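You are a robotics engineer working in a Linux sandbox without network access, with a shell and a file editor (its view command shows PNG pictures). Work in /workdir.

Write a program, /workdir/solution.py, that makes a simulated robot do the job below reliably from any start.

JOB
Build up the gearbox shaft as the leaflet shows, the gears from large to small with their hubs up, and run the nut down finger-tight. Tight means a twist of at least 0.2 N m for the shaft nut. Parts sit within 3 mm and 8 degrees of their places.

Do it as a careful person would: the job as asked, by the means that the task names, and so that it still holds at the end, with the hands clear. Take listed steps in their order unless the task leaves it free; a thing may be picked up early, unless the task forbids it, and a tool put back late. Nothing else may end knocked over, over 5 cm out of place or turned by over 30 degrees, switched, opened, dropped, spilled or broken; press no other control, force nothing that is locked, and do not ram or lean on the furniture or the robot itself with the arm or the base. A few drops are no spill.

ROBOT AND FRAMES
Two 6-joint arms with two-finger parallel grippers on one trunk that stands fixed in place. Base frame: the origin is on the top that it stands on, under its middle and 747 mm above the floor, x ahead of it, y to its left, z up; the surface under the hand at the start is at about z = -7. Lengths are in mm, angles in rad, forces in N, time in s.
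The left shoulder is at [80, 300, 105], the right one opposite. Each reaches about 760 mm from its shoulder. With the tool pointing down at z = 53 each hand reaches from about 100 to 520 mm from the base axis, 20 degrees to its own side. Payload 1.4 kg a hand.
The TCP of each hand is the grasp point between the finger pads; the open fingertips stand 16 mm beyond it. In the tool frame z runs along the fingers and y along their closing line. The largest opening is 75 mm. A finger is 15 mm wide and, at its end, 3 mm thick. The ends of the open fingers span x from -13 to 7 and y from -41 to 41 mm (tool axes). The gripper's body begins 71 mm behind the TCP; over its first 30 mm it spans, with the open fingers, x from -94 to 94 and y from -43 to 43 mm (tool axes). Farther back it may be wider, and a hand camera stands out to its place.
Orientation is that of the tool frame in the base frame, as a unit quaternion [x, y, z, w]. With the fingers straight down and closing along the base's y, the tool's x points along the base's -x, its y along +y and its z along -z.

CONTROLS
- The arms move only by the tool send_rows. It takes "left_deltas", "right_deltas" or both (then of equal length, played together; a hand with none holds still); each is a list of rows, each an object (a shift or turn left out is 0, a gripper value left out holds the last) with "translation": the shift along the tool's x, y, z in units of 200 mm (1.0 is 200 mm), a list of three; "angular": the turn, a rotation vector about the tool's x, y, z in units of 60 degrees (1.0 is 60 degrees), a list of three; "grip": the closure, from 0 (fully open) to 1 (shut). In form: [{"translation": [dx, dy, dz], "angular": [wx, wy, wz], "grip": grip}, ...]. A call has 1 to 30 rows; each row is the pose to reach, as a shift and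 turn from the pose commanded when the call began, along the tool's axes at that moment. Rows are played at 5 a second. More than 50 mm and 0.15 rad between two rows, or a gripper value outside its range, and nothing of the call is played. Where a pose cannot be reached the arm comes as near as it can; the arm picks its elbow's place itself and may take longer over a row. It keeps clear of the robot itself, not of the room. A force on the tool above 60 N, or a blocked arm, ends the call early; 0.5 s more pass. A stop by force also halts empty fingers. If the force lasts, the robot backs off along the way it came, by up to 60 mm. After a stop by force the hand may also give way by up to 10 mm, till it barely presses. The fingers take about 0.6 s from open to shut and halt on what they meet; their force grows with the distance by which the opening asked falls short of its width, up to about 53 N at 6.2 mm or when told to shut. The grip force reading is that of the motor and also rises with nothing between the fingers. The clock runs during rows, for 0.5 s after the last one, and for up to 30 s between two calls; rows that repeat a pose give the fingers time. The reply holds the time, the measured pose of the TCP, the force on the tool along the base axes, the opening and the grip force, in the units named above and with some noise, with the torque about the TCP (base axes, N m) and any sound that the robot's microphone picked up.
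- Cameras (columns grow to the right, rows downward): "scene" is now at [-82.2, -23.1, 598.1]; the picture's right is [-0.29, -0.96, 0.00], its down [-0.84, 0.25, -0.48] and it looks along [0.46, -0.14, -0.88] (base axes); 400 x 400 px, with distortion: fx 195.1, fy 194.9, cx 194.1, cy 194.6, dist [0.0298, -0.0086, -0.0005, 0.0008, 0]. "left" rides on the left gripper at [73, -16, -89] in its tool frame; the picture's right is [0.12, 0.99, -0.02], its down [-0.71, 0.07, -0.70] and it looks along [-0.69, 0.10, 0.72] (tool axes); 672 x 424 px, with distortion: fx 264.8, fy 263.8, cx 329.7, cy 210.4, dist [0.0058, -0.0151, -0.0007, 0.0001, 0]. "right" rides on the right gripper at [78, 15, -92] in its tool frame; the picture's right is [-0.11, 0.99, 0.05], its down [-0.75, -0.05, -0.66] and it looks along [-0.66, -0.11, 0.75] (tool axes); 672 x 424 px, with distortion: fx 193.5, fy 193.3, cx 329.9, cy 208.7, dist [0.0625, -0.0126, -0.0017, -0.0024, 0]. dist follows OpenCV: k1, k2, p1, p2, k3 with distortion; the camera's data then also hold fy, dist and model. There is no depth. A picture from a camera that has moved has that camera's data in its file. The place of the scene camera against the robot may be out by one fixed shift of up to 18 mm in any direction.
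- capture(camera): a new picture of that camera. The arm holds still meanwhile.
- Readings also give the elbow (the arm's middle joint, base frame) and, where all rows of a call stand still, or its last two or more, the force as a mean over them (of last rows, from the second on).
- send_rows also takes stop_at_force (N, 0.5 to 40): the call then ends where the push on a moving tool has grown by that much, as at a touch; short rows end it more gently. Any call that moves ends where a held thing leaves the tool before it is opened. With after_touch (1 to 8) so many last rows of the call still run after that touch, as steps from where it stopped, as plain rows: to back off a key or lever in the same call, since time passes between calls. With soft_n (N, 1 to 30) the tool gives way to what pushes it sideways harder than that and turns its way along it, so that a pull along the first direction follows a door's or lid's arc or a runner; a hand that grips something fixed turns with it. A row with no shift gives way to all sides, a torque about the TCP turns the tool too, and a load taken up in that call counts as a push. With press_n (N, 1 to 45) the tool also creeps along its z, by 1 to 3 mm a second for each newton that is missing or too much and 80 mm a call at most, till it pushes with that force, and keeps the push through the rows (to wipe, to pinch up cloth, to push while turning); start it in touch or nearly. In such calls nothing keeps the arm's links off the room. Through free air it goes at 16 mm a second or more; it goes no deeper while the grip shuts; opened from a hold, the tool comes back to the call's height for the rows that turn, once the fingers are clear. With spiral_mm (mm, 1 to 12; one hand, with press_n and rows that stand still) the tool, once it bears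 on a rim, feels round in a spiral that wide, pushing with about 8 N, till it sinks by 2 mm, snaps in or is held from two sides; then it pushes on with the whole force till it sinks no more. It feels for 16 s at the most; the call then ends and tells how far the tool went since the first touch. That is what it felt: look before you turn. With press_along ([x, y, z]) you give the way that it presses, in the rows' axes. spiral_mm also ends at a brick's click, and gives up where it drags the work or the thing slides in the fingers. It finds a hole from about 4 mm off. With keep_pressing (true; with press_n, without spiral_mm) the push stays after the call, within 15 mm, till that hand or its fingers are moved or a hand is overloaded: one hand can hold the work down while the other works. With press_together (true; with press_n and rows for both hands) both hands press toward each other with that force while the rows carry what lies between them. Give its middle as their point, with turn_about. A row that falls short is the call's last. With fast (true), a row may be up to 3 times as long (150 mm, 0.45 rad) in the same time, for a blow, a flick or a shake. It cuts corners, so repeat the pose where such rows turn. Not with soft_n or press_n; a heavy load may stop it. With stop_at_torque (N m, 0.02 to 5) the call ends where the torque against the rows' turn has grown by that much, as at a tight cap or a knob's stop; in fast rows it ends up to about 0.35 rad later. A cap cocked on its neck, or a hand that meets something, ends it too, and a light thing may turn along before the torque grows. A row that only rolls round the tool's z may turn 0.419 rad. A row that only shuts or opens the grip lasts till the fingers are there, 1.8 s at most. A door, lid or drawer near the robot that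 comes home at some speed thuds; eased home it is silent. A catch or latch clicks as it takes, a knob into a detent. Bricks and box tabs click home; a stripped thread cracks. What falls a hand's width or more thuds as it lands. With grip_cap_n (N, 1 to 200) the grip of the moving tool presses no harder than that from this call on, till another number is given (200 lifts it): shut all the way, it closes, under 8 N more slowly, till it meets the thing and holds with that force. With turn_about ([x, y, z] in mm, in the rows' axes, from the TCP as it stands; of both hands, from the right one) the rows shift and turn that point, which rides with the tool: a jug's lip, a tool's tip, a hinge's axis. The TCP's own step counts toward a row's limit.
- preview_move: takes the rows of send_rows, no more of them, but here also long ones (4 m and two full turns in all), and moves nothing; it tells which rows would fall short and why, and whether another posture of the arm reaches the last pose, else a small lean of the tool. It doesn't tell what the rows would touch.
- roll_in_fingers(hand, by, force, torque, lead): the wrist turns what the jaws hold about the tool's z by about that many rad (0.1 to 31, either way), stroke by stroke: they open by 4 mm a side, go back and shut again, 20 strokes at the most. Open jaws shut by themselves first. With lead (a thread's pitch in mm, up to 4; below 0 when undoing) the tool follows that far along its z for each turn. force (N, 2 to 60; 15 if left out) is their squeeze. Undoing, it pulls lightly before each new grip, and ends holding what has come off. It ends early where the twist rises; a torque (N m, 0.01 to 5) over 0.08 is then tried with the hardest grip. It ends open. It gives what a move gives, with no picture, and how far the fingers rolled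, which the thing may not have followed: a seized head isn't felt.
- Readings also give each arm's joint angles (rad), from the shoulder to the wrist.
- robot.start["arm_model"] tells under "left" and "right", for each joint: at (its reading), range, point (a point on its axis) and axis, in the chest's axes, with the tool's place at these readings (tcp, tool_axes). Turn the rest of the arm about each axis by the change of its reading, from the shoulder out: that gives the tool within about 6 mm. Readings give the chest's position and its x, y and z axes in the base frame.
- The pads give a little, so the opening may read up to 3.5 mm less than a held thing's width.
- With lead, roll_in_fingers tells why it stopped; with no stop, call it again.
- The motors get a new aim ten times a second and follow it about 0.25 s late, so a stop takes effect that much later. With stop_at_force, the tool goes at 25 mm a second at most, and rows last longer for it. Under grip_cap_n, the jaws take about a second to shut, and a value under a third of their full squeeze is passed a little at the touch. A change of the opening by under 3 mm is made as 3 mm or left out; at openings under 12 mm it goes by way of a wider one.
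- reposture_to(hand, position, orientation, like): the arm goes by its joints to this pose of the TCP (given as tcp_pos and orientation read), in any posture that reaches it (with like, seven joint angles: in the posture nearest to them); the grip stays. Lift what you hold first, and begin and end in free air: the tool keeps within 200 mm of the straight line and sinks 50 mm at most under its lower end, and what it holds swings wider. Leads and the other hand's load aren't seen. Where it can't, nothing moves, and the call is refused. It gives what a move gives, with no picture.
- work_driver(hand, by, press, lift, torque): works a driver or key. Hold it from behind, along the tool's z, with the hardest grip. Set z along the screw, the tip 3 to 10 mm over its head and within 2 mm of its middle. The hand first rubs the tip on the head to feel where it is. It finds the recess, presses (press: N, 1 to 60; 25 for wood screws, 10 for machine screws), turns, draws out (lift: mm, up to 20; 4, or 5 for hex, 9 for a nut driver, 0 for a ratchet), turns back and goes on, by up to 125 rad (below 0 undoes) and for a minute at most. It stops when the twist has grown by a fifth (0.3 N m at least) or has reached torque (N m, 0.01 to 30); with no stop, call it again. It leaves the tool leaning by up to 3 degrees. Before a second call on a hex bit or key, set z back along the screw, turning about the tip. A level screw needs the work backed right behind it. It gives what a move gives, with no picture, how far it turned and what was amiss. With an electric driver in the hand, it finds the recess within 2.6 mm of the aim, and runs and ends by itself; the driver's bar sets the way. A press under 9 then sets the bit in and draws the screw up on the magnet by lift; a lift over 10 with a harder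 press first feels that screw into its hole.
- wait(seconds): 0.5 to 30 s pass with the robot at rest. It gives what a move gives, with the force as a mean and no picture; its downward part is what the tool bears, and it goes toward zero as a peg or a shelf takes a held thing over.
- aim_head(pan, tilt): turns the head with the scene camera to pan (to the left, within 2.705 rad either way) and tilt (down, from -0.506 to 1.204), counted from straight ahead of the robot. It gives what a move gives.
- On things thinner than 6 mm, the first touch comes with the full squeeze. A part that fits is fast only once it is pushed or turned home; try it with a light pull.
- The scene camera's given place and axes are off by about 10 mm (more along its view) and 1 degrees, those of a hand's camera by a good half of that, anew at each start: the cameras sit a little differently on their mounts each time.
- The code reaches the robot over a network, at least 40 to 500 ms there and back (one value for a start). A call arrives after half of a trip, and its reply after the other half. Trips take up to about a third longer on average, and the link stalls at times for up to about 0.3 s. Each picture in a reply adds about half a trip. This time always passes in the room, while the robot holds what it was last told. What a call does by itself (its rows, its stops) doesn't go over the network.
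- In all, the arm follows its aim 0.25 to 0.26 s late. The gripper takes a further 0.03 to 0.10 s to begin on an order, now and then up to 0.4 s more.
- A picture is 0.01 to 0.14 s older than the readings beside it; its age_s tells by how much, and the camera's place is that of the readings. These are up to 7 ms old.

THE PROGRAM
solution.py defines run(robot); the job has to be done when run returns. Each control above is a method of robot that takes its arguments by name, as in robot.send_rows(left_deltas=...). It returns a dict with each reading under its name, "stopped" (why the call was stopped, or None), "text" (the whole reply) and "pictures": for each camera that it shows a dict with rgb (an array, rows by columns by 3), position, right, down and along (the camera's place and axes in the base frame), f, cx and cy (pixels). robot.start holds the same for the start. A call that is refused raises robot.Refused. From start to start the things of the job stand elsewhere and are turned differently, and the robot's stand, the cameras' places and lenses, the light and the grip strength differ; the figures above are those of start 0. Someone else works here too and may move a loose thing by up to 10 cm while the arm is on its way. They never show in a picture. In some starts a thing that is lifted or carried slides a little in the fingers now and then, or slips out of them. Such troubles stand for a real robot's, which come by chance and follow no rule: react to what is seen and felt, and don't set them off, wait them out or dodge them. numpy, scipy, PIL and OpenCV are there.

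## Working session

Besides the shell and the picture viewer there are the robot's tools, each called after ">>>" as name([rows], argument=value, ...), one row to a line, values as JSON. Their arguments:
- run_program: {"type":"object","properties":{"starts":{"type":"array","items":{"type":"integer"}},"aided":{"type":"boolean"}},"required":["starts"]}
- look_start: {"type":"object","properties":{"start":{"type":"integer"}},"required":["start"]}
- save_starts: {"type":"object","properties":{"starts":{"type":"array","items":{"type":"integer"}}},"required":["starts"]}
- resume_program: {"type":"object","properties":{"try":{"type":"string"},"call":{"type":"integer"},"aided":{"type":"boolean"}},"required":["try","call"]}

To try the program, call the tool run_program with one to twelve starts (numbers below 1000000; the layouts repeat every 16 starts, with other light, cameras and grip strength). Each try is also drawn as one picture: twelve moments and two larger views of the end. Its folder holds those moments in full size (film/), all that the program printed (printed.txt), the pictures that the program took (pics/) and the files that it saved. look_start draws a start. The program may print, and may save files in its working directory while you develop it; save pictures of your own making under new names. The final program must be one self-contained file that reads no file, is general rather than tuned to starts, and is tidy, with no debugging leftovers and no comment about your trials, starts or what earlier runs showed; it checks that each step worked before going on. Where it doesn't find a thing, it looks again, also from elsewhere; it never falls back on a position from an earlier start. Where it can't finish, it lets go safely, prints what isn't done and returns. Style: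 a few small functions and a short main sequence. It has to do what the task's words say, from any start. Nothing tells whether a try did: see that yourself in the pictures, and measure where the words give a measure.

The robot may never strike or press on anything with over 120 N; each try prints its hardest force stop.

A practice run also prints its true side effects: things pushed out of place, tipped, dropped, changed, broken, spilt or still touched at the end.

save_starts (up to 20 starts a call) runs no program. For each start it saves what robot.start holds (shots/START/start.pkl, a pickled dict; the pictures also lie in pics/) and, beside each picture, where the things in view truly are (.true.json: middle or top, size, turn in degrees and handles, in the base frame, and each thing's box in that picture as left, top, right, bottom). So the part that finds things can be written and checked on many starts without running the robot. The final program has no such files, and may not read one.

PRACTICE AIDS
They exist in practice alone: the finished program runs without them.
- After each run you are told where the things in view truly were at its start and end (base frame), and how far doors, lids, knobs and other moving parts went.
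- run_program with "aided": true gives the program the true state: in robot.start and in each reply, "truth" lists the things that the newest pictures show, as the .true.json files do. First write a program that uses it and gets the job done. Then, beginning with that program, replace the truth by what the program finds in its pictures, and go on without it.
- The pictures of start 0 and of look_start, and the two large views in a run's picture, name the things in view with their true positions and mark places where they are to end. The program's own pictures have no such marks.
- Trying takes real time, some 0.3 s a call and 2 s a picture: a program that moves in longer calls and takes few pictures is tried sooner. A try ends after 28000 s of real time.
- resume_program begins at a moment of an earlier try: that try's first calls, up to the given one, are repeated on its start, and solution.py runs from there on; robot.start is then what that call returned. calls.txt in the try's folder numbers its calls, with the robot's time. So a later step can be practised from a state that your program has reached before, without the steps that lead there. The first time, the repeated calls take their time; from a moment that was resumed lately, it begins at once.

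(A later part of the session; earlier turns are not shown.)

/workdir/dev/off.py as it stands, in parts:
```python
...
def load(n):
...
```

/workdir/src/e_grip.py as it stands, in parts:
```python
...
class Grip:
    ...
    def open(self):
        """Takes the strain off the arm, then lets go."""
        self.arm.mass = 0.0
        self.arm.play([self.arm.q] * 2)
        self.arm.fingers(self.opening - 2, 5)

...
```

```bash
cd /workdir && cat src/b_calib.py src/c_parts.py
```

```text
# ---------------------------------------------------------------- survey and calibration

def greenness(rgb):
    r, g, b = np.moveaxis(np.log(rgb.astype(np.float32) + 8), -1, 0)
    over_red, over_blue = g - r, g - b
    return np.minimum(over_red - np.median(over_red), 3 * (over_blue - np.median(over_blue)) + 0.5)


def green_plates(rgb, grid):
    """Middles of the green plates in a top view."""
    cell = grid[1, 0, 0] - grid[0, 0, 0]
    mask = ndimage.binary_closing(greenness(rgb) > 0.22, iterations=int(5 / cell))
    labels, count = ndimage.label(ndimage.binary_opening(mask, iterations=int(5 / cell)))
    patches = [grid.transpose(1, 0, 2)[labels.T == k + 1] for k in range(count)]
    return [plate.mean(0)[:2] for patch in patches if len(patch) * cell ** 2 > 1500
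            for plate in np.array_split(patch, 1 + int(len(patch) * cell ** 2 > 10000))]


def viewpoint(arm, target, distance):
    """A free posture from which the hand's camera sees the target beside the fingers, or None."""
    for _ in range(40):
        tool = facing(arm.heading(target) + RANDOM.uniform(-1.9, 1.9), RANDOM.uniform(-50, 20) * DEG)
        tool = tool @ rot([RANDOM.uniform(-25, 25) * DEG, 0, 0])
        sight = tool @ arm.mount[1] @ (0, -0.37, 0.93)
        if -sight[2] < np.cos(42 * DEG):
            continue
        q = arm.solve(target - sight * RANDOM.uniform(*distance) - tool @ arm.mount[0], tool)
        if q is not None and arm.slack(q) > 0.08 and arm.gap(q) > 25:
            return q
    return None


def coverage(arm, q, spots):
    """How well the hand's camera sees each spot from this posture, from 0 to 1."""
    eye, frame = arm.camera(*arm.pose(q))
    local, far = (spots - eye) @ frame, norm(spots - eye)
    x, y = np.abs(local[:, 0]) / np.maximum(local[:, 2], 1), local[:, 1] / np.maximum(local[:, 2], 1)
    inside = (x < 1.1) & (np.abs(y) < 0.7) & (y < x - 0.3) & (eye[2] - spots[:, 2] > 0.6 * far)
    return inside * np.minimum(1, 230 / far) ** 2


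def survey(arm, spots, count, distance=(190, 290)):
    """Pictures from varied postures that together show all the spots as often as they can."""
    todo, seen, views = [], np.zeros(len(spots)), []
    for _ in range(count):
        wanted = 0.6 ** seen
        targets = spots[RANDOM.choice(len(spots), 8, p=wanted / wanted.sum())]
        options = [q for q in (viewpoint(arm, target, distance) for target in targets) if q is not None]
        if options:
            todo.append(max(options, key=lambda q: coverage(arm, q, spots) @ wanted))
            seen += coverage(arm, todo[-1], spots)
    while todo:
        q = todo.pop(int(np.argmin([norm(q - arm.q) for q in todo])))
        try:
            arm.travel(q, width=4)
            views.append(arm.look())
        except Trouble:
            continue
    return views


def share(arm):
    """The spots of the table that this arm looks after."""
    spots = table_grid(25, arm.room.table + 10).reshape(-1, 3)
    x, y = spots[:, 0], spots[:, 1]
    free = np.all([norm(spots[:, :2] - post[:2]) > post[2] + 10 for post in STAND], 0)
    return spots[free & (x > 20) & (x < 500) & (y > -490) & (y < 340) & (y * np.sign(arm.points[0, 1]) > -70)]


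def texture(view, grid, bare):
    """The fine pattern of the table as seen from above, and where it is valid."""
    grey = view.sample(view.grey(0.6 * (grid[1, 0, 0] - grid[0, 0, 0])), grid)
    valid = view.sample(view.unblocked(8 if bare else 20), grid, cv2.BORDER_CONSTANT) > 0.99
    valid &= view.eye[2] - grid[..., 2] > 0.5 * norm(grid - view.eye.astype(np.float32))
    fine = blur(grey, 1)
    if bare:
        edges = (np.abs(fine - blur(grey, 2.5)) > 0.035).astype(np.uint8)
        valid &= cv2.dilate(edges, np.ones((5, 5), np.uint8)) == 0
    valid = cv2.erode(valid.astype(np.uint8), np.ones((11, 11), np.uint8))
    return np.clip(fine - blur(grey, 4), -0.04, 0.04) * valid, cv2.blur(valid * 100, (33, 33)) > 80


def peak(scores, least):
    """Offset of a clear correlation peak from the middle, or None."""
    u, v = np.unravel_index(scores.argmax(), scores.shape)
    if scores[u, v] < least or min(u, v) == 0 or max(u, v) == len(scores) - 1:
        return None
    c = scores[u - 1:u + 2, v - 1:v + 2]
    mixed = (c[2, 2] + c[0, 0] - c[2, 0] - c[0, 2]) / 4
    bend = -np.array([[c[2, 1] + c[0, 1] - 2 * c[1, 1], mixed], [mixed, c[1, 2] + c[1, 0] - 2 * c[1, 1]]])
    if np.linalg.eigvalsh(bend)[0] < 0.025:
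        return None
    return np.array([u, v]) - len(scores) // 2 + np.linalg.solve(bend, [c[2, 1] - c[0, 1], c[1, 2] - c[1, 0]]) / 2


def match_texture(views, table, cell, reach, bare):
    """Spots of the table seen in two views: the views' numbers and the rays in their cameras."""
    grid = table_grid(cell, table)
    maps = [texture(view, grid, bare) for view in views]
    pairs, rays, half, rng = [], [], 16, np.random.default_rng(0)
    far = half + reach
    for a, b in itertools.product(*(range(far, n - far, 24 // cell) for n in grid.shape[:2])):
        seeing = rng.permutation([k for k, (_, valid) in enumerate(maps) if valid[a, b]])
        for i, j in [*zip(seeing, seeing[1:]), *zip(seeing, seeing[2:])]:
            shift = peak(cv2.matchTemplate(maps[j][0][a - far:a + far + 1, b - far:b + far + 1],
                                           maps[i][0][a - half:a + half + 1, b - half:b + half + 1],
                                           cv2.TM_CCOEFF_NORMED), 0.6)
            if shift is not None:
                pairs.append((i, j))
                rays.append([(grid[a, b] - views[i].eye) @ views[i].frame,
                             (grid[a, b] + np.r_[shift * cell, 0] - views[j].eye) @ views[j].frame])
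    return np.array(pairs), np.array(rays)


def calibrate(arms, views, room):
    """Finds the arms' errors and the table's height that make all views agree."""
    def misses(x):
        values = iter(x)
        for arm in arms:
            arm.errors = {name: size * [next(values) for _ in size] for name, size in ERRORS.items()}
        room.table = 15 * next(values) - 5
        for view in views:
            view.place()
        eyes = np.array([view.eye for view in views])[pairs]
        sights = np.einsum("nkij,nkj->nki", np.array([view.frame for view in views])[pairs], rays)
        lengths = (room.table - eyes[..., 2:]) / sights[..., 2:]
        spots = (eyes + sights * lengths)[..., :2]
        return (spots[:, 0] - spots[:, 1]) / lengths.mean(1)

    x = np.zeros(len(arms) * sum(map(len, ERRORS.values())) + 1)
    for cell, reach, bare, noise in ((2, 24, False, 4.0), (2, 8, False, 2.0), (1, 10, True, 1.0), (1, 4, True, 0.6)):
        pairs, rays = match_texture(views, room.table, cell, reach, bare)
        if len(pairs) < 60:
            raise Trouble("the pictures of the table do not overlap enough")
        for loose in (6, 2, 1):
            weights = 0.3 / np.hypot(noise * loose, norm(misses(x)))[:, None]
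            x = newton_step(lambda y: np.r_[(misses(y) * weights).ravel(), y], x)
        miss = np.median(norm(misses(x)))
        note("calib", len(pairs), miss, room.table)
    if miss > 1.2:
        raise Trouble("the pictures of the table do not agree")


# ---------------------------------------------------------------- parts and their outlines

BRIGHT, RED, YELLOW = 1, 2, 3
SEAT, SHOULDER, THREAD = 27.6, 155.7, 17.5      # the shaft's collar and rib tops over the table, its thread's length
NEIGHBOUR = 360.0                               # y beyond which the next job's parts lie


class Part:
    """A ring-shaped part. Bodies are (bore, radius, top) and marks (radius, height), from its underside.

    Shades are (hue, a radius at which it shows, a radius at which it doesn't)."""

    scale = 1.035   # of the whole kit, measured on the shaft

    def __init__(self, name, mass, bodies, marks=(), shades=(), splined=False, hexagon=False):
        self.name, self.mass, self.shades, self.splined, self.hexagon = name, mass, shades, splined, hexagon
        self.shape, self.marks = np.array(bodies, float), np.array(marks, float).reshape(-1, 2)
        self.place, self.spin = None, 0.0       # of its underside's middle; None while that is not known
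        self.last, self.tried = None, []        # where it last was, and the grips used on it so far

    bodies = property(lambda self: self.shape * Part.scale)
    bore = property(lambda self: self.bodies[0, 0])
    radius = property(lambda self: self.bodies[:, 1].max())
    hub = property(lambda self: self.bodies[0, 1])
    height = property(lambda self: self.bodies[0, 2])
    ledge = property(lambda self: self.bodies[1:, 2].sum())     # what the fingertips rest on beside the hub

    def edges(self, eye):
        """Curves in the part's frame that show as edges."""
        tops = [(self.bore, self.height), *self.bodies[:, 1:]]
        radii, heights = np.array([*tops, *self.marks * Part.scale, (self.bore, 0), (self.radius, 0)]).T[..., None]
        radii = radii * np.where(radii > self.bore + 0.1, self.stretch(AROUND), 1)
        return radii[..., None] * SPOKES + heights[..., None] * UP

    def rings(self):
        """The smooth circles that show from above."""
        return np.array([(self.bore, self.height), (self.hub, self.height), *self.marks * Part.scale])

    def stretch(self, angles):
        """The outline's distance from the axis at these angles, relative to the radius."""
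        return 1 / np.cos(wrap(angles, 60 * DEG)) if self.hexagon else np.ones_like(angles)

    def hides(self, points, eye):
        """Which points (in the part's frame) the part itself hides from the eye."""
        toward = (eye - points) / norm(eye - points)[..., None]
        ray = points[..., None, :] + toward[..., None, :] * np.arange(1.0, 50.0)[:, None]
        out, up = norm(ray[..., :2]), ray[..., 2]
        wide = out / self.stretch(np.arctan2(ray[..., 1], ray[..., 0]))
        return np.any([(out > bore + 0.2) & (wide < radius - 0.2) & (up > 0.2) & (up < top - 0.2)
                       for bore, radius, top in self.bodies], axis=(0, -1))


class Tip(Part):
    """The shaft's threaded end, from the shoulder where the ribs begin."""

    def __init__(self):
        super().__init__("shaft", 0, [(0.0, 4.8, 17.5), (0.0, 5.8, 16.5)])

    def edges(self, eye):
        aside = np.cross(UP, eye) / norm(eye[:2])
        flanks = [np.linspace(low * UP, high * UP, len(AROUND)) + aside * radius * sign
                  for radius, low, high in ((5.8, 0, 16.5), (8.8, -40, -2)) for sign in (1, -1)]
        return np.array([4.8 * SPOKES + 17.5 * UP, 5.8 * SPOKES + 16.5 * UP, 5.8 * SPOKES + 0.1 * UP, *flanks]) * Part.scale


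def gear(name, mass, root, web, splined):
    return Part(name, mass, [(9.4, 16.0, 18.8), (9.4, root, 8.4)], [(web, 8.4)],
                [(BRIGHT, 14, 6), (BRIGHT, 14, max(web - 3, 18))], splined)


def kit():
    """The parts in the order of the leaflet."""
    return [Part("large bearing", 0.12, [(9.6, 22.0, 12.9)], [(13.5, 13.0), (18.6, 13.0)], [(BRIGHT, 11, 15), (BRIGHT, 20, 15)]),
            gear("large gear", 0.37, 40.2, 36.2, False),
            gear("medium splined gear", 0.28, 34.5, 30.7, True),
            Part("brass sleeve", 0.14, [(9.4, 20.8, 15.1)], shades=[(YELLOW, 15, 28)], splined=True),
            gear("medium plain gear", 0.20, 28.8, 25.3, False),
            gear("small gear", 0.14, 23.1, 19.6, True),
            Part("black spacer", 0.03, [(9.5, 13.7, 13.1)], shades=[(BRIGHT, 24, 11)]),
            Part("small bearing", 0.08, [(9.6, 19.8, 11.1)], [(13.4, 11.2), (16.3, 11.2)], [(RED, 15, 11)]),
            Part("washer", 0.01, [(6.0, 13.2, 3.8)], shades=[(YELLOW, 10, 18)]),
            Part("nut", 0.01, [(6.0, 8.9, 10.3)], shades=[(YELLOW, 7, 16), (BRIGHT, 8, 3)], hexagon=True)]


AROUND = (np.arange(72) + 0.5) * 5 * DEG
SPOKES = np.stack([np.cos(AROUND), np.sin(AROUND), 0 * AROUND], -1)


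def frames_of(poses):
    """Axes for poses given as x, y, z, two tilts and the spin."""
    return (Rotation.from_rotvec(poses[..., 3:] * (1, 1, 0)) * Rotation.from_rotvec(poses[..., 3:] * UP)).as_matrix()


class Outline:
    """Tells how well a part's edges lie on the edges in a view, for poses near a guess."""

    def __init__(self, view, part, guess, width):
        frame = frames_of(guess)
        eye = (view.eye - guess[:3]) @ frame
        points = part.edges(eye)
        world = guess[:3] + points @ frame.T
        along = np.gradient(view.project(world), axis=1)
        length = norm(along) + 1e-6
        self.view, self.points = view, points
        self.across = (along[..., ::-1] * (1, -1) / length[..., None] * width).astype(np.float32)
        self.image = view.colours(max(0.4, 0.7 * width))
        seen = view.sample(view.unblocked(1), world, cv2.BORDER_CONSTANT) > 0.5
        seen &= ~part.hides(points, eye)
        self.weights = seen * length / length.mean(1, keepdims=True) * np.where(points[..., 2] > 0, 1.0, 0.5)

    def __call__(self, poses):
        world = poses[:, None, :3] + self.points.reshape(-1, 3) @ frames_of(poses).transpose(0, 2, 1)
        pixels, across = self.view.project(world).astype(np.float32), self.across.reshape(-1, 2)
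        inner, outer = (cv2.remap(self.image, pixels + s * across, None, cv2.INTER_LINEAR,
                                  borderMode=cv2.BORDER_REPLICATE) for s in (1, -1))
        steps = inner - outer
        steps *= (self.weights.ravel() / np.sqrt(norm(steps) + 0.05))[..., None]
        return norm(steps.reshape(len(poses), -1, 6, 3).sum(2)).sum(1)


def climb(score, start, steps, rounds):
    """The best parameters near a start, by shrinking clouds of trials."""
    rng, best = np.random.default_rng(0), np.array(start, float)
    for size in np.geomspace(1, 0.2, rounds):
        trials = best + rng.normal(size=(120, len(best))) * steps * size * rng.uniform(0.2, 1, (120, 1))
        trials[0] = best
        order = np.argsort(-score(trials))
        finals = np.array([trials[order[0]], trials[order[:5]].mean(0)])
        best = finals[score(finals).argmax()]
    return best


def fit(part, views, guess, doubt, widths=(2.0, 0.8), basis=np.eye(6)):
    """The part's pose that best fits the views, and the mean edge contrast there.

    `doubt` is how far the guess may be out along each column of `basis`."""
    guess, doubt, offset = np.array(guess, float), np.array(doubt, float), np.zeros(6)
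    for width in widths:
        outlines = [Outline(view, part, guess + basis @ offset, width) for view in views]
        total = sum(outline.weights.sum() for outline in outlines) + 10

        def contrast(offsets):
            return sum(outline(guess + offsets @ basis.T) for outline in outlines) / total

        steps = doubt if width == widths[0] else np.minimum(doubt, [1, 1, 1, 0.03, 0.03, 0.06])
        offset = climb(lambda x: contrast(x) * (1 - 0.01 * ((x / (doubt + 1e-9)) ** 2).sum(1)), offset, steps, 8)
    return guess + basis @ offset, contrast(offset[None])[0]
```

```bash
cd /workdir && cat src/d_find.py; cat dev/x_drop.py; cat dev/s.sh dev/f.sh dev/n.sh dev/sub.py
```

```text
# ---------------------------------------------------------------- finding things

class TopView:
    """The views merged into maps of colour and edge direction, one for each height over the table."""

    CELL, STEP = 1.25, 2.5

    def __init__(self, views, table):
        self.grid = table_grid(self.CELL, table + 12)
        sums = np.zeros((13, *self.grid.shape[:2], 6), np.float32)
        for view in views:
            colours = view.sample(view.colours(0.6), self.grid)
            slopes = sum((cv2.Sobel(c, -1, 0, 1) + 1j * cv2.Sobel(c, -1, 1, 0)) ** 2 for c in cv2.split(colours))
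            slopes /= np.abs(slopes) + 0.35
            far, high = norm(self.grid - view.eye.astype(np.float32)), float(view.eye[2] - table)
            weight = view.sample(view.unblocked(4), self.grid, cv2.BORDER_CONSTANT)
            weight *= np.clip(high / far - 0.45, 0, 1) * (200 / far) ** 2
            layers = np.dstack([slopes.real, slopes.imag, colours, np.ones_like(weight)]) * weight[..., None]
            below = (view.eye - self.grid[0, 0])[1::-1] / self.CELL
            for level, total in enumerate(sums):
                zoom = (high - level * self.STEP) / (high - 12)
                total += cv2.warpAffine(layers, np.c_[np.eye(2) * zoom, below * (1 - zoom)], weight.shape[::-1])
        self.maps, self.table = sums[..., :5] / (sums[..., 5:] + 0.02), table

    def at(self, height):
        return self.maps[min(round(height / self.STEP), len(self.maps) - 1)]

    def circles(self, radius, height):
        """For each cell, the share of a circle round it that is an edge."""
        span = np.arange(-int(radius / self.CELL) - 2, int(radius / self.CELL) + 3) * self.CELL
        spoke = span[:, None] + 1j * span
        ring = np.exp(-(np.abs(spoke) - radius) ** 2)
        ring = ring / ring.sum() * np.exp(2j * np.angle(spoke))
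        return cv2.filter2D(self.at(height)[..., 0], -1, ring.real) + cv2.filter2D(self.at(height)[..., 1], -1, ring.imag)

    def profile(self, place, radii, height):
        """Share of edge and mean colours on circles round a place."""
        cells = (place + radii[:, None, None] * SPOKES - self.grid[0, 0])[..., 1::-1] / self.CELL
        values = cv2.remap(self.at(height), cells.astype(np.float32), None, cv2.INTER_NEAREST)
        return np.c_[(values[..., 0] * np.cos(2 * AROUND) + values[..., 1] * np.sin(2 * AROUND)).mean(1),
                     np.median(values[..., 2:], 1)]

    def peaks(self, rings, lifts, count):
        """The places where these circles show best."""
        score = np.max([sum(self.circles(radius, lift + height) for radius, height in rings) for lift in lifts], 0)
        score[score < ndimage.maximum_filter(score, 15)] = 0
        return self.grid.reshape(-1, 3)[np.argsort(-score.ravel())[:count]].astype(float)

    def likeness(self, part, place, lift):
        """From 0 to about 1: how much the circles round a place are those of the part."""
        radii, rings = np.arange(2.0, 47.0), part.rings()
        inner = radii < part.hub + 2
        seen = np.vstack([self.profile(place, radii[inner], lift + part.height),
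                          self.profile(place, radii[~inner], lift + part.bodies[-1, 2])])
        model = np.exp(-(radii - rings[:, :1]) ** 2 / 8).max(0)
        score = seen[:, 0] @ model / norm(model) / np.hypot(norm(seen[:, 0]), 0.25 * norm(model))
        for hue, radius, beside in part.shades:
            score *= np.clip(0.7 + 2 * (seen[round(radius) - 2, hue] - seen[round(beside) - 2, hue]), 0.5, 1)
        return score


class Bench:
    """What is known of the shaft and the parts."""

    LIFTS = (0, 7.5, 10, 18)        # a part lies on the table, on one of the plates or on the peg

    def __init__(self, robot):
        self.robot, self.room, self.parts = robot, Room(), kit()
        self.arms = [Arm(robot, side, self.room) for side in ("left", "right")]
        self.done, self.plates, self.tips = [], [], {}
        self.grip = None

    def explore(self):
        """Calibrates the arms on the table's pattern, then finds the shaft and the parts."""
        for arm in self.arms:
            arm.park()
        self.find_plates()
        views = []
        for last_try in (False, False, True):
            views += [view for arm in self.arms for view in survey(arm, share(arm), 22)]
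            try:
                calibrate(self.arms, views, self.room)
                top = TopView(views, self.room.table)
                self.find_shaft(top, views)
                self.map_fixtures(top)
                return self.locate(top, views, self.parts)
            except Trouble:
                if last_try:
                    raise

    def find_plates(self):
        """The shaft stands on one of two green plates; both are avoided till it is found."""
        grid = table_grid(2, self.room.table + 8)
        for aim in (None, (0.0, 1.1), (-0.5, 1.0), (0.4, 1.0)):
            if aim:
                self.robot.aim_head(pan=aim[0], tilt=aim[1])
            scene = View(self.robot.capture(camera="scene")["pictures"]["scene"])
            self.plates = green_plates(scene.sample(scene.rgb, grid), grid)
            if len(self.plates) >= 2:
                self.room.posts.update({("plate", k): (*plate, 45, 185) for k, plate in enumerate(self.plates)})
                return
        raise Trouble("the shaft's plate is not in sight")

    def find_shaft(self, top, views):
        """Finds the shaft's foot from above, then its tip as each arm sees it."""
        boss, collar = (top.circles(*ring * Part.scale) for ring in np.array([(20.9, 22.3), (12.9, SEAT)]))
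        tips = []
        for plate in self.plates:
            near = norm(top.grid[..., :2] - plate) < 50
            foot = top.grid[near][np.argmax((boss + collar + np.minimum(boss, collar))[near])]
            tips.append(scan_tip(views, foot[:2], self.room.table))
        axis = max(tips, key=lambda tip: tip[1])[0][:2]
        close = {arm: [] for arm in self.arms}
        for arm in self.arms[::-1]:
            for turn, lean in ((-0.6, 35), (0, 28), (0, 40), (0.6, 35)):
                q = arm.solve(np.r_[axis, self.room.table + 228], facing(arm.heading(axis) + turn, lean * DEG))
                if q is not None and arm.gap(q, width=60) > 10:
                    arm.travel(q, width=60)
                    close[arm].append(arm.look())
        shoulder, contrast = scan_tip(sum(close.values(), views), axis, self.room.table)
        note("shaft", tips, shoulder, contrast, [len(c) for c in close.values()])
        if contrast < 0.2:
            raise Trouble("the shaft is not in sight")
        Part.scale = (shoulder[2] - self.room.table) / SHOULDER
        for arm in self.arms:
            seen = fit(Tip(), close[arm], shoulder, [0.6, 0.6, 0.6, 0, 0, 0], (1.2, 0.8))[0] if len(close[arm]) > 2 else shoulder
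            self.tips[arm] = (seen + shoulder)[:3] / 2 + UP * THREAD * Part.scale
        self.axis = np.mean(list(self.tips.values()), 0)[:2]
        note("tips", list(self.tips.values()), Part.scale)

    def map_fixtures(self, top):
        """Enters the plates, the shaft and the washer's peg in the room."""
        room, cells, red = self.room, top.grid[..., :2], top.at(9)[..., 1 + RED]
        for k, plate in enumerate(self.plates):
            far = norm(cells - plate)
            green = red < (np.median(red[far < 30]) + np.percentile(red[far < 110], 75)) / 2
            labels = ndimage.label(ndimage.binary_opening(green & (far < 110), iterations=3))[0]
            own = labels == np.bincount(labels[far < 30], minlength=2)[1:].argmax() + 1
            middle, size, angle = cv2.minAreaRect(cells[own | (far < 2)])
            room.slabs.append((middle, rot(UP * angle * DEG)[:2, :2], np.divide(size, 2), room.table + 9))
            del room.posts["plate", k]
            if norm(plate - self.axis) > 50:
                peg = (top.circles(8.7, 17.5) + top.circles(5.5, 21))[far < 65]
                room.posts["peg", k] = (*cells[far < 65][peg.argmax()], 9, room.table + 22)
        room.posts["shaft"] = (*self.axis, 10, room.table + (SHOULDER + THREAD) * Part.scale)
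        room.posts["boss"] = (*self.axis, 23, room.table + SEAT * Part.scale)

    def seat(self, part):
        """Where the part's underside belongs."""
        below = sum(other.height for other in self.parts[:self.parts.index(part)])
        return np.r_[self.axis, self.room.table + SEAT * Part.scale + below]

    def on_shaft(self, place):
        return norm(place[:2] - self.axis) < 15

    def seated(self, part):
        return self.on_shaft(part.place) and part.place[2] < self.seat(part)[2] + 3

    def mark(self, part, place):
        """Records where a part is; None if that is not known."""
        part.place = place
        self.room.posts.pop(part, None)
        if place is not None:
            part.last = place
            self.room.posts[part] = (*place[:2], part.radius + 3, place[2] + part.bodies[-1, 2])
            self.room.bays += [(place[0] + part.radius + 10, place[1])] * bool(place[0] + part.radius + 10 > BACK)
            self.room.side = max(self.room.side, abs(place[1]) + 80)

    def locate(self, top, views, wanted):
        """Marks those of the wanted parts that the views show lying loose."""
        loose = [part for part in self.parts if part not in self.done]
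        spots = np.unique(np.vstack([top.peaks(part.rings(), self.LIFTS, 12) for part in loose]), axis=0)
        taken = np.array([self.axis] + [part.place[:2] for part in loose if part not in wanted and part.place is not None])
        spots = spots[(spots[:, 1] < NEIGHBOUR) & (norm(spots[:, None, :2] - taken).min(1) > 18)]
        scores = np.array([[[top.likeness(part, spot, lift) for lift in self.LIFTS] for spot in spots] for part in loose])
        scores *= scores == scores.max((0, 2), keepdims=True)
        for part, score in zip(loose, scores):
            spot, lift = np.unravel_index(score.argmax(), score.shape)
            if part in wanted and score.max() > 0.76:
                guess = np.r_[spots[spot, :2], self.room.table + self.LIFTS[lift], 0, 0, 0]
                best = sorted(views, key=lambda view: -coverage(view.arm, view.q, guess[None, :3])[0])[:6]
                pose, c = fit(part, best, guess, [1.5, 1.5, 4, 0, 0, 0.5 * part.hexagon])
                note("located", part.name, score.max(), pose[:3], pose[2] - self.room.table, self.LIFTS[lift], c, tr(part))
                if pose[2] < self.room.table + 3.5:
                    pose[2] = self.room.table
                part.spin = pose[5]
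                self.mark(part, pose[:3])

    def search(self, part):
        """Looks for a part, first round where it last was and then everywhere."""
        for reach, count in ((130, 8), (900, 16), (900, 24))[part.last is None:]:
            views = []
            for arm in self.arms:
                spots = share(arm)
                spots = spots if part.last is None else spots[norm(spots[:, :2] - part.last[:2]) < reach]
                views += survey(arm, spots, count) if len(spots) > 25 else []
            note("search", part.name, reach, len(views), tr(part))
            if views:
                self.locate(TopView(views, self.room.table), views, self.parts if reach > 200 else [part])
            if part.place is not None:
                return


def scan_tip(views, axis, table):
    """The pose of the shaft's threaded end on this axis, and the edge contrast there."""
    poses = np.r_[axis, table, 0, 0, 0] + np.outer(np.arange(0.92, 1.16, 0.003) * SHOULDER, np.eye(6)[2])
    outlines = [Outline(view, Tip(), poses[len(poses) // 2], 1.0) for view in views]
    scores = [outline(poses) / outline.weights.sum() for outline in outlines if outline.weights[0].all()]
    contrast = np.mean(scores or [np.zeros(len(poses))], 0)
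    end = np.argmax(contrast[:-7] - contrast[7:])
    return poses[end], contrast[end]
_go = go_over_tip
_DROPPED = set()
_R = np.random.default_rng()


def go_over_tip(grip, tip):
    b, part = _B[0], grip.part
    if _R.random() < 0.4:
        _DROPPED.add(part)
    if part in _DROPPED or not grip.holds():
        return _go(grip, tip)
    _DROPPED.add(part)
    for _ in range(60):
        others = [p for p in b.parts if p.place is not None and p not in b.done]
        a = _R.uniform(0, 6.3)
        if others and _R.random() < 0.5:
            o = others[_R.integers(len(others))]
            spot = o.place[:2] + _R.uniform(0.2, 1) * (o.radius + part.radius) * np.array([np.cos(a), np.sin(a)])
            what = o.name
        else:
            middle, turn, half, _ = b.room.slabs[_R.integers(2)]
            d = np.array([np.cos(a), np.sin(a)])
            spot = middle + turn @ (d / np.abs(d).max() * (half + part.radius * _R.uniform(-0.3, 0.9)))
            what = "plate"
        spot = np.r_[spot, b.room.table + 80]
        yaw = grip.arm.heading(spot)
        q = grip.posture(spot, yaw)
        if q is not None and grip.arm.gap(q, part.radius, 70) > 15 and grip.arm.route(q, part.radius):
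            break
    else:
        return _go(grip, tip)
    grip.yaw = yaw
    grip.arm.travel(q, part.radius)
    grip.arm.fingers(60, 8)
    note("DROP on", what, spot, tr(part))
    raise Trouble("test drop")
#!/bin/bash
# summary of a run: s.sh RUN [pattern]
for d in /workdir/runs/$(printf %03d $1)_start*; do echo "== $(basename $d)"; grep -E "${2:-TROUBLE|REPLY|relay|tight|cpu|Error|search}" $d/notes.txt | tr -s ' ' | sed 's/"[a-z]* joints allow[^"]*", //; s/; the commanded pose is now the measured one//; s/\.0\([], ]\)/\1/g; s/\[ /[/g; s/ \]/]/g' | cut -c1-${3:-220}; done
#!/bin/bash
/workdir/dev/n.sh $1 ${4:-150} | awk -F'[][]' -v a=$2 -v b=$3 '$2>=a && $2<=b' | grep -v -E "located|REPLY"
#!/bin/bash
IFS=: read a b <<< "$1"
cat /workdir/runs/$(printf %03d $a)_start${b:-*}/notes.txt | tr -s ' ' | sed 's/\.0\([], ]\)/\1/g; s/\[ /[/g; s/ \]/]/g' | cut -c1-${2:-200}
def sub(p,pairs):
    s=open(p).read()
    for a,b in pairs:
        assert s.count(a)==1,(p,a)
        s=s.replace(a,b)
    open(p,'w').write(s)
```

```bash
cd /workdir && grep -n -i -E "washer|DROP|=====" runs/030_start37/notes.txt | cut -c1-200 | head -40; tail -20 runs/030_start37/notes.txt | cut -c1-220
```

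```text
15:[117] located washer 0.89 [ 261.93 -103.87   10.4 ] 17.26 18 0.52 T[259, -105, 11] y-92 t0
17:[117] ===== large bearing
28:[330] ===== large bearing
33:[342] DROP on black spacer [158.57  30.97  73.14] T[160, 27, -2] y-122 t0
34:[342] TROUBLE test drop T[160, 27, -2] y-122 t0
47:[424] ===== large gear
58:[451] ===== medium splined gear
63:[462] DROP on small gear [ 197.84 -119.4    73.14] T[180, -119, 12] y166 t18
64:[462] TROUBLE test drop T[180, -119, 12] y166 t18
90:[607] ===== brass sleeve
95:[617] DROP on washer [240.26 -90.48  73.14] T[189, -81, -1] y-10 t0
96:[617] TROUBLE test drop T[189, -81, -1] y-10 t0
113:[729] ===== medium plain gear
118:[753] DROP on small bearing [159.18 -42.66  73.14] T[153, -39, 11] y84 t20
119:[753] TROUBLE test drop T[153, -39, 11] y84 t20
132:[833] ===== small gear
153:[906] ===== black spacer
162:[1001] DROP on nut [404.61 -95.59  73.14] T[460, -84, -2] y122 t0
163:[1001] TROUBLE test drop T[460, -84, -2] y122 t0
180:[1068] ===== small bearing
191:[1125] ===== washer
194:[1151] TROUBLE the fingers missed the washer T[248, -101, 16] y-132 t87
195:[1192] search washer 130 16 T[240, -108, 15] y-133 t90
196:[1261] search washer 900 32 T[240, -108, 15] y-133 t90
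198:[1360] search washer 900 47 T[240, -108, 15] y-133 t90
[1102] hover 202 left 20.0 0.0 19.58 [-3.59  4.51] 0.0 0.46 T[176, -36, -3] y57 t0
[1106] shut [-1.48  0.32  1.45] [-2.07 -0.06  1.21] -1.38 T[174, -37, -3] y57 t0
[1107] sight 203 [ 1.31 -0.34 -0.96] 0.46 -1.38 T[174, -37, -3] y57 t0
[1107] correct -0.19
[1112] sight 204 [ 0.71 -0.03 -0.31] 0.39 -1.38 T[287, -1, 191] y75 t1
[1112] correct 0.14
[1113] ready [ 0.03 -0.18  7.05] T[287, -1, 184] y76 t0
[1115] feel 14 2.5 [  0.66  -0.69 -14.05] T[288, -1, 163] y76 t0
[1117] feel 31.2 4.0 [ -0.26   0.04 -30.2 ] T[287, -1, 146] y75 t0
[1125] seat [205, 206] [(0.4, 0.31), (0.5, 0.31)] T[288, -1, 146] y75 t0
[1125] ===== washer
[1147] hover 207 right 26.0 0.0 7.23 [-5.92  2.14] 0.0 0.41 T[252, -103, 11] y-97 t36
[1151] shut [-0.32  0.11 -4.26] [ 2.23 -2.41 -4.17] -6.36 T[248, -101, 16] y-132 t87
[1151] TROUBLE the fingers missed the washer T[248, -101, 16] y-132 t87
[1192] search washer 130 16 T[240, -108, 15] y-133 t90
[1261] search washer 900 32 T[240, -108, 15] y-133 t90
[1261] located nut 0.9 [ 386.84 -102.22   -8.25] -1.39 0 0.48 T[384, -107, -4] y120 t0
[1360] search washer 900 47 T[240, -108, 15] y-133 t90
[1360] located nut 0.89 [ 386.22 -102.35   -7.74] -0.88 0 0.48 T[384, -107, -4] y120 t0
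[1361] cpu 221.74 views 303
```

```bash
cd /workdir && dev/n.sh 30:54 200 | grep -v located | sed -n 1,70p
```

```text
[101] calib 2610 1.92 -4.52
[101] calib 3166 1.68 -4.42
[101] calib 2555 0.81 -4.14
[101] calib 2464 0.82 -4.52
[120] shaft [(array([272.5 , -138.75, 138.72, 0. , 0. , 0.]), 0.049452233988640834), (array([287.5 , -31.25, 153.2 , 0. , 0. , 0.]), 0.25154965993790546)] [287.5 -31.25 153.2 0. 0. 0.] 0.28 [4, 4]
[120] tips [array([287.59, -30.82, 171.18]), array([287.59, -31.38, 170.74])] 1.01
[120] ===== large bearing
[218] search washer 900 32 T[254, -142, 17] y-86 t0
[218] ===== large bearing
[222] hover 84 left 20 0 46.65 [0. 0.04] 0 0.54 T[288, 170, 3] y23 t0
[225] shut [-2.57 0.06 1.22] [-2.11 -0.06 1.11] -1.07 T[288, 169, 3] y24 t0
[226] sight 85 [0.95 -0.44 -0.59] 0.58 -1.07 T[288, 169, 3] y24 t0
[226] correct 0.05
[229] DROP on small bearing [162.35 -52.52 75.48] T[142, -53, 3] y-22 t0
[229] TROUBLE test drop T[142, -53, 3] y-22 t0
[266] search large bearing 130 16 T[142, -53, 3] y-22 t0
[305] hover 102 right 26 80 12.44 [0.78 -0.73] 0 0.52 T[142, -53, 3] y-22 t0
[308] shut [-0.89 -0.28 0.77] [0.2 1.27 0.42] -1.07 T[143, -51, 3] y-22 t0
[309] sight 103 [0.89 -0.45 -0.16] 0.48 -1.07 T[143, -51, 3] y-22 t0
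[309] correct 0.57
[313] sight 104 [0.18 0.06 -0.78] 0.56 -1.07 T[272, -36, 191] y-123 t1
[313] correct -0.69
[314] ready [-0.41 -0.87 7.58] T[271, -36, 186] y-123 t2
[316] feel 14 2.5 [-0.92 -0.91 -14.93] T[271, -37, 164] y-122 t2
[318] feel 30.73 4 [1.92 1.11 -19.48] T[273, -34, 159] y-123 t4
[319] feel 30.73 4 [1.19 1.83 -19.62] T[273, -34, 159] y-109 t4
[320] feel 30.73 4 [2.16 1.25 -19.67] T[273, -34, 159] y-136 t4
[321] feel 30.73 4 [1.05 2.05 -20.06] T[273, -34, 159] y-108 t4
[322] feel 30.73 4 [2.81 0.81 -19.72] T[274, -35, 159] y-136 t4
[329] seat [105, 106] [(0.7, 0.43), (126.2, 0.14)] T[272, -36, 32] y-159 t0
[329] ===== large gear
[333] hover 107 left 20 10 13.81 [-0.45 -0.39] 0 0.48 T[403, 176, 6] y130 t0
[337] shut [-0.53 -0.95 0.81] [0.56 0.2 0.6] -0.92 T[403, 176, 6] y129 t0
[338] sight 108 [1.18 -0.47 -1.25] 0.45 -0.92 T[403, 176, 6] y129 t0
[338] correct -0.49
[342] sight 109 [-0.71 -0.08 -5.07] 0.32 -1.12 T[272, -37, 194] y86 t0
[342] correct -5.51
[344] ready [-1.18 1.18 7.85] T[271, -37, 188] y86 t1
[346] feel 14 2.5 [-0.04 0.03 -19.22] T[272, -38, 161] y86 t2
[347] feel 30.73 4 [-0.06 -0.21 -19.37] T[272, -38, 162] y86 t1
[348] feel 30.73 4 [-0.89 2.12 -30.16] T[272, -36, 151] y100 t1
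[351] TROUBLE the left arm cannot reach that far T[272, -36, 48] y98 t0
[358] REPLY send_rows ['clock: 670.7', "left joints allow a turn about the tool's z of: [0.524, -3.665]", 'stops so far: 1, the hardest at 62 N', 'stopped in row 10 (left hand): the force on the tool 
[364] REPLY send_rows ['clock: 682.3', "left joints allow a turn about the tool's z of: [1.047, -3.142]", 'stops so far: 1, the hardest at 62 N', 'stopped in row 17 (left hand): the held thing left th
[386] search large gear 130 14 T[272, -36, 48] y98 t0
[457] search large gear 900 32 T[272, -36, 48] y98 t0
[508] search large gear 900 24 T[272, -36, 48] y98 t0
[508] cpu 204.01 views 180
```

```bash
cd /workdir && cat dev/off.py; cat dev/p.py; python3 -c "
import pickle
s=pickle.load(open('shots/0/start.pkl','rb'))
print(s['arm_model']['left'])"
```

```text
import sys,pickle,glob,time,os
import numpy as np
np.set_printoptions(precision=2,suppress=True,linewidth=220,legacy="1.25")
def note(*a): print(*[round(float(x),2) if isinstance(x,(float,np.floating)) else x for x in a])
for _f in sorted(glob.glob('/workdir/src/[a-y]_*.py')): exec(compile(open(_f).read(),_f,'exec'))
def rundir(n):
    n=str(n).split(':'); return glob.glob('/workdir/runs/%03d_start%s'%(int(n[0]),n[1] if len(n)>1 else '*'))[0]
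NAMES=['large ball bearing', 'large gear', 'medium splined gear', 'brass selector sleeve', 'medium plain gear', 'small gear', 'black spacer', 'small ball bearing', 'shaft washer', 'shaft nut']
def truth_of(log):
    T={}
    for l in log: T.update({t['name']:t for t in l[2].get('truth',[])})
    return T
S21=[0, 1, 3, 4, 5, 6, 7, 9, 10, 13, 14, 15]
def load(n):
    D=pickle.load(open(rundir(n)+'/log.pkl','rb'))
    room=Room(); vars(room).update(D['room']); arms={}
    for s,d in D['arms'].items():
        a=Arm.__new__(Arm); vars(a).update(d); a.room=room; arms[s]=a
    views=[]
    for d in D['views']:
        v=View.__new__(View); vars(v).update(d); v.arm=arms[d['side']]; v.rgb=cv2.imdecode(d['rgb'],1); views.append(v)
    return room,arms,views,D['log']
def grid_img(ims,cols,name='/workdir/dev/o.png'):
    ims=list(ims)
    while len(ims)%cols: ims.append(ims[0]*0)
    cv2.imwrite(name,np.vstack([np.hstack(ims[i:i+cols]) for i in range(0,len(ims),cols)])[:,:,::-1])
def refine_free(views,room,its=2):
    from scipy import sparse
    C0=np.array([v.eye for v in views]); R0=np.array([v.frame for v in views]); n=len(views); x=np.zeros((n,6)); pri=np.tile([.7,.7,.7,.003,.003,.003],n)
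    def res(x):
        C=C0+x[:,:3]; R=Rotation.from_rotvec(x[:,3:]).as_matrix()@R0
        s=np.einsum("nkij,nkj->nki",R[pairs],rays); l=(room.table-C[pairs][...,2:])/s[...,2:]; p=(C[pairs]+s*l)[...,:2]
        return (p[:,0]-p[:,1])/l.mean(1),C,R
    for it in range(its):
        pairs,rays=match_texture(views,room.table,1,4,True)
        for loose in (3,1,1):
            r=res(x)[0]; w=np.repeat(.4/np.hypot(.3*loose,norm(r)),2); rows=[];cols=[];vals=[]
            for i in range(n):
                sel=np.where((pairs==i).any(1))[0]
                for k in range(6):
                    y=x.copy(); y[i,k]+=1e-5; d=(res(y)[0][sel]-r[sel])/1e-5
                    rows+=[2*sel,2*sel+1]; cols+=[sel*0+i*6+k]*2; vals+=[d[:,0],d[:,1]]
            rows=np.concatenate(rows); A=sparse.csr_matrix((np.concatenate(vals)*w[rows],(rows,np.concatenate(cols))),shape=(r.size,6*n))
            x-=np.linalg.solve((A.T@A).toarray()+np.diag(1/pri**2),A.T@(w*r.ravel())+x.ravel()/pri**2).reshape(n,6)
        r,C,R=res(x); print('free',np.median(norm(r)),x.std(0)*[1,1,1,57,57,57])
        for v,c,f in zip(views,C,R): v.eye,v.frame=c,f
def patch(v,c,half,ppm,img=None):
    t=np.arange(-half*ppm,half*ppm)/ppm; X,Y=np.meshgrid(-t,-t,indexing='ij')
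    px=v.project(np.stack([X,Y,0*X],-1)+c).astype(np.float32)
    return cv2.remap(v.rgb if img is None else img,px,None,cv2.INTER_CUBIC)
def crop(v,c,half,size):
    # virtual camera looking straight at c, upright
    d=c-v.eye; d/=norm(d); r=np.cross(d,UP); r/=norm(r); dn=np.cross(d,r)
    t=np.linspace(-half,half,size); P=c+t[None,:,None]*r+t[:,None,None]*dn
    return cv2.remap(v.rgb,v.project(P).astype(np.float32),None,cv2.INTER_CUBIC)
def draw(v,part,pose,half=30,size=330):
    c=pose[:3]+UP*part.height/2; im=crop(v,c,half,size).copy()
    o=Outline(v,part,pose,1); W=(pose[:3]+o.points@frames_of(pose).T)[o.weights>0]
    return mark(im,v,c,half,W)
def mark(im,v,c,half,W,col=(0,255,0)):
    size=len(im); d=c-v.eye; D=norm(d); d=d/D; r=np.cross(d,UP); r/=norm(r); dn=np.cross(d,r); W=W-v.eye
    for p in (np.c_[W@r,W@dn]/(W@d)[:,None]*D/half+1)*(size-1)/2: cv2.circle(im,tuple(np.round(p).astype(int).tolist()),1,col,-1)
    return im
def label(im,t):
    im=np.ascontiguousarray(im); cv2.putText(im,str(t),(3,14),0,0.45,(255,255,0),1); return im
def bench_of(n):
    D=pickle.load(open(rundir(n)+'/log.pkl','rb')); Part.scale=D['bench']['scale']; return D['bench'],D['states']
def q_at(log,arm,n):
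    arm.read(log[n-1][2]); return arm.q
def scatter(x,y,bad,name,size=420):
    im=np.full((size,size,3),255,np.uint8); x0,x1,y0,y1=x.min(),x.max(),y.min(),y.max()
    for a,b,c in zip(x,y,bad): cv2.circle(im,(int(20+(a-x0)/(x1-x0)*(size-40)),int(size-20-(b-y0)/(y1-y0)*(size-50))),3,(255,0,0) if c else (0,170,0),-1)
    cv2.putText(im,f'{name} x {x0:.0f}..{x1:.0f} y {y0:.0f}..{y1:.0f}',(3,14),0,0.45,(0,0,0),1); return im
# usage: p.py run side from to : poses and forces
exec(open('/workdir/dev/off.py').read())
room,arms,views,log=load(sys.argv[1]); b,st=bench_of(sys.argv[1]); a=arms[sys.argv[2]]
k=max([k for k in st if k<=int(sys.argv[3])],default=None)
if k is not None: vars(room).update(st[k]['room'])
for n in range(int(sys.argv[3]),int(sys.argv[4])+1):
    r=log[n-1][2]
    if a.side+'_width' not in r: continue
    q=q_at(log,a,n); print(n,log[n-1][0][:4],a.pose(q)[0].round(1),(q/DEG).round(1),r[a.side+'_contact_force'],a.width,round(a.gap(q,0,a.width,room.table+12)))
{'at': [0.00925, 0.43738, 0.0, 1.34163, 1.37602, 1.55561, 0.01693], 'range': [[-2.58309, 3.01942], [-1.53589, 2.05949], [0.0, 0.0], [0.03491, 3.05433], [-1.53589, 1.53589], [0.03491, 3.10669], [-2.05949, 2.05949]], 'point': [[60.0, 300.0, -40.9], [80.0, 299.8, 0.0], [80.0, 299.8, 0.0], [191.8, 298.7, 239.2], [443.9, 296.4, 247.2], [482.4, 296.1, 172.7], [442.5, 295.9, 137.9]], 'axis': [[0.0, 0.0, -1.0], [0.0093, 1.0, 0.0], [0.0, 0.0, 0.0], [0.0093, 1.0, 0.0], [0.0093, 1.0, 0.0], [0.9999, -0.0093, -0.0135], [0.0136, 0.0151, 0.9998]], 'slides': [False, False, False, False, False, False, False], 'tcp': [396.7, 293.6, 7.6], 'tool_axes': [[-0.9999, -0.0075, 0.0138], [-0.0077, 0.9999, -0.015], [-0.0136, -0.0151, -0.9998]]}
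```

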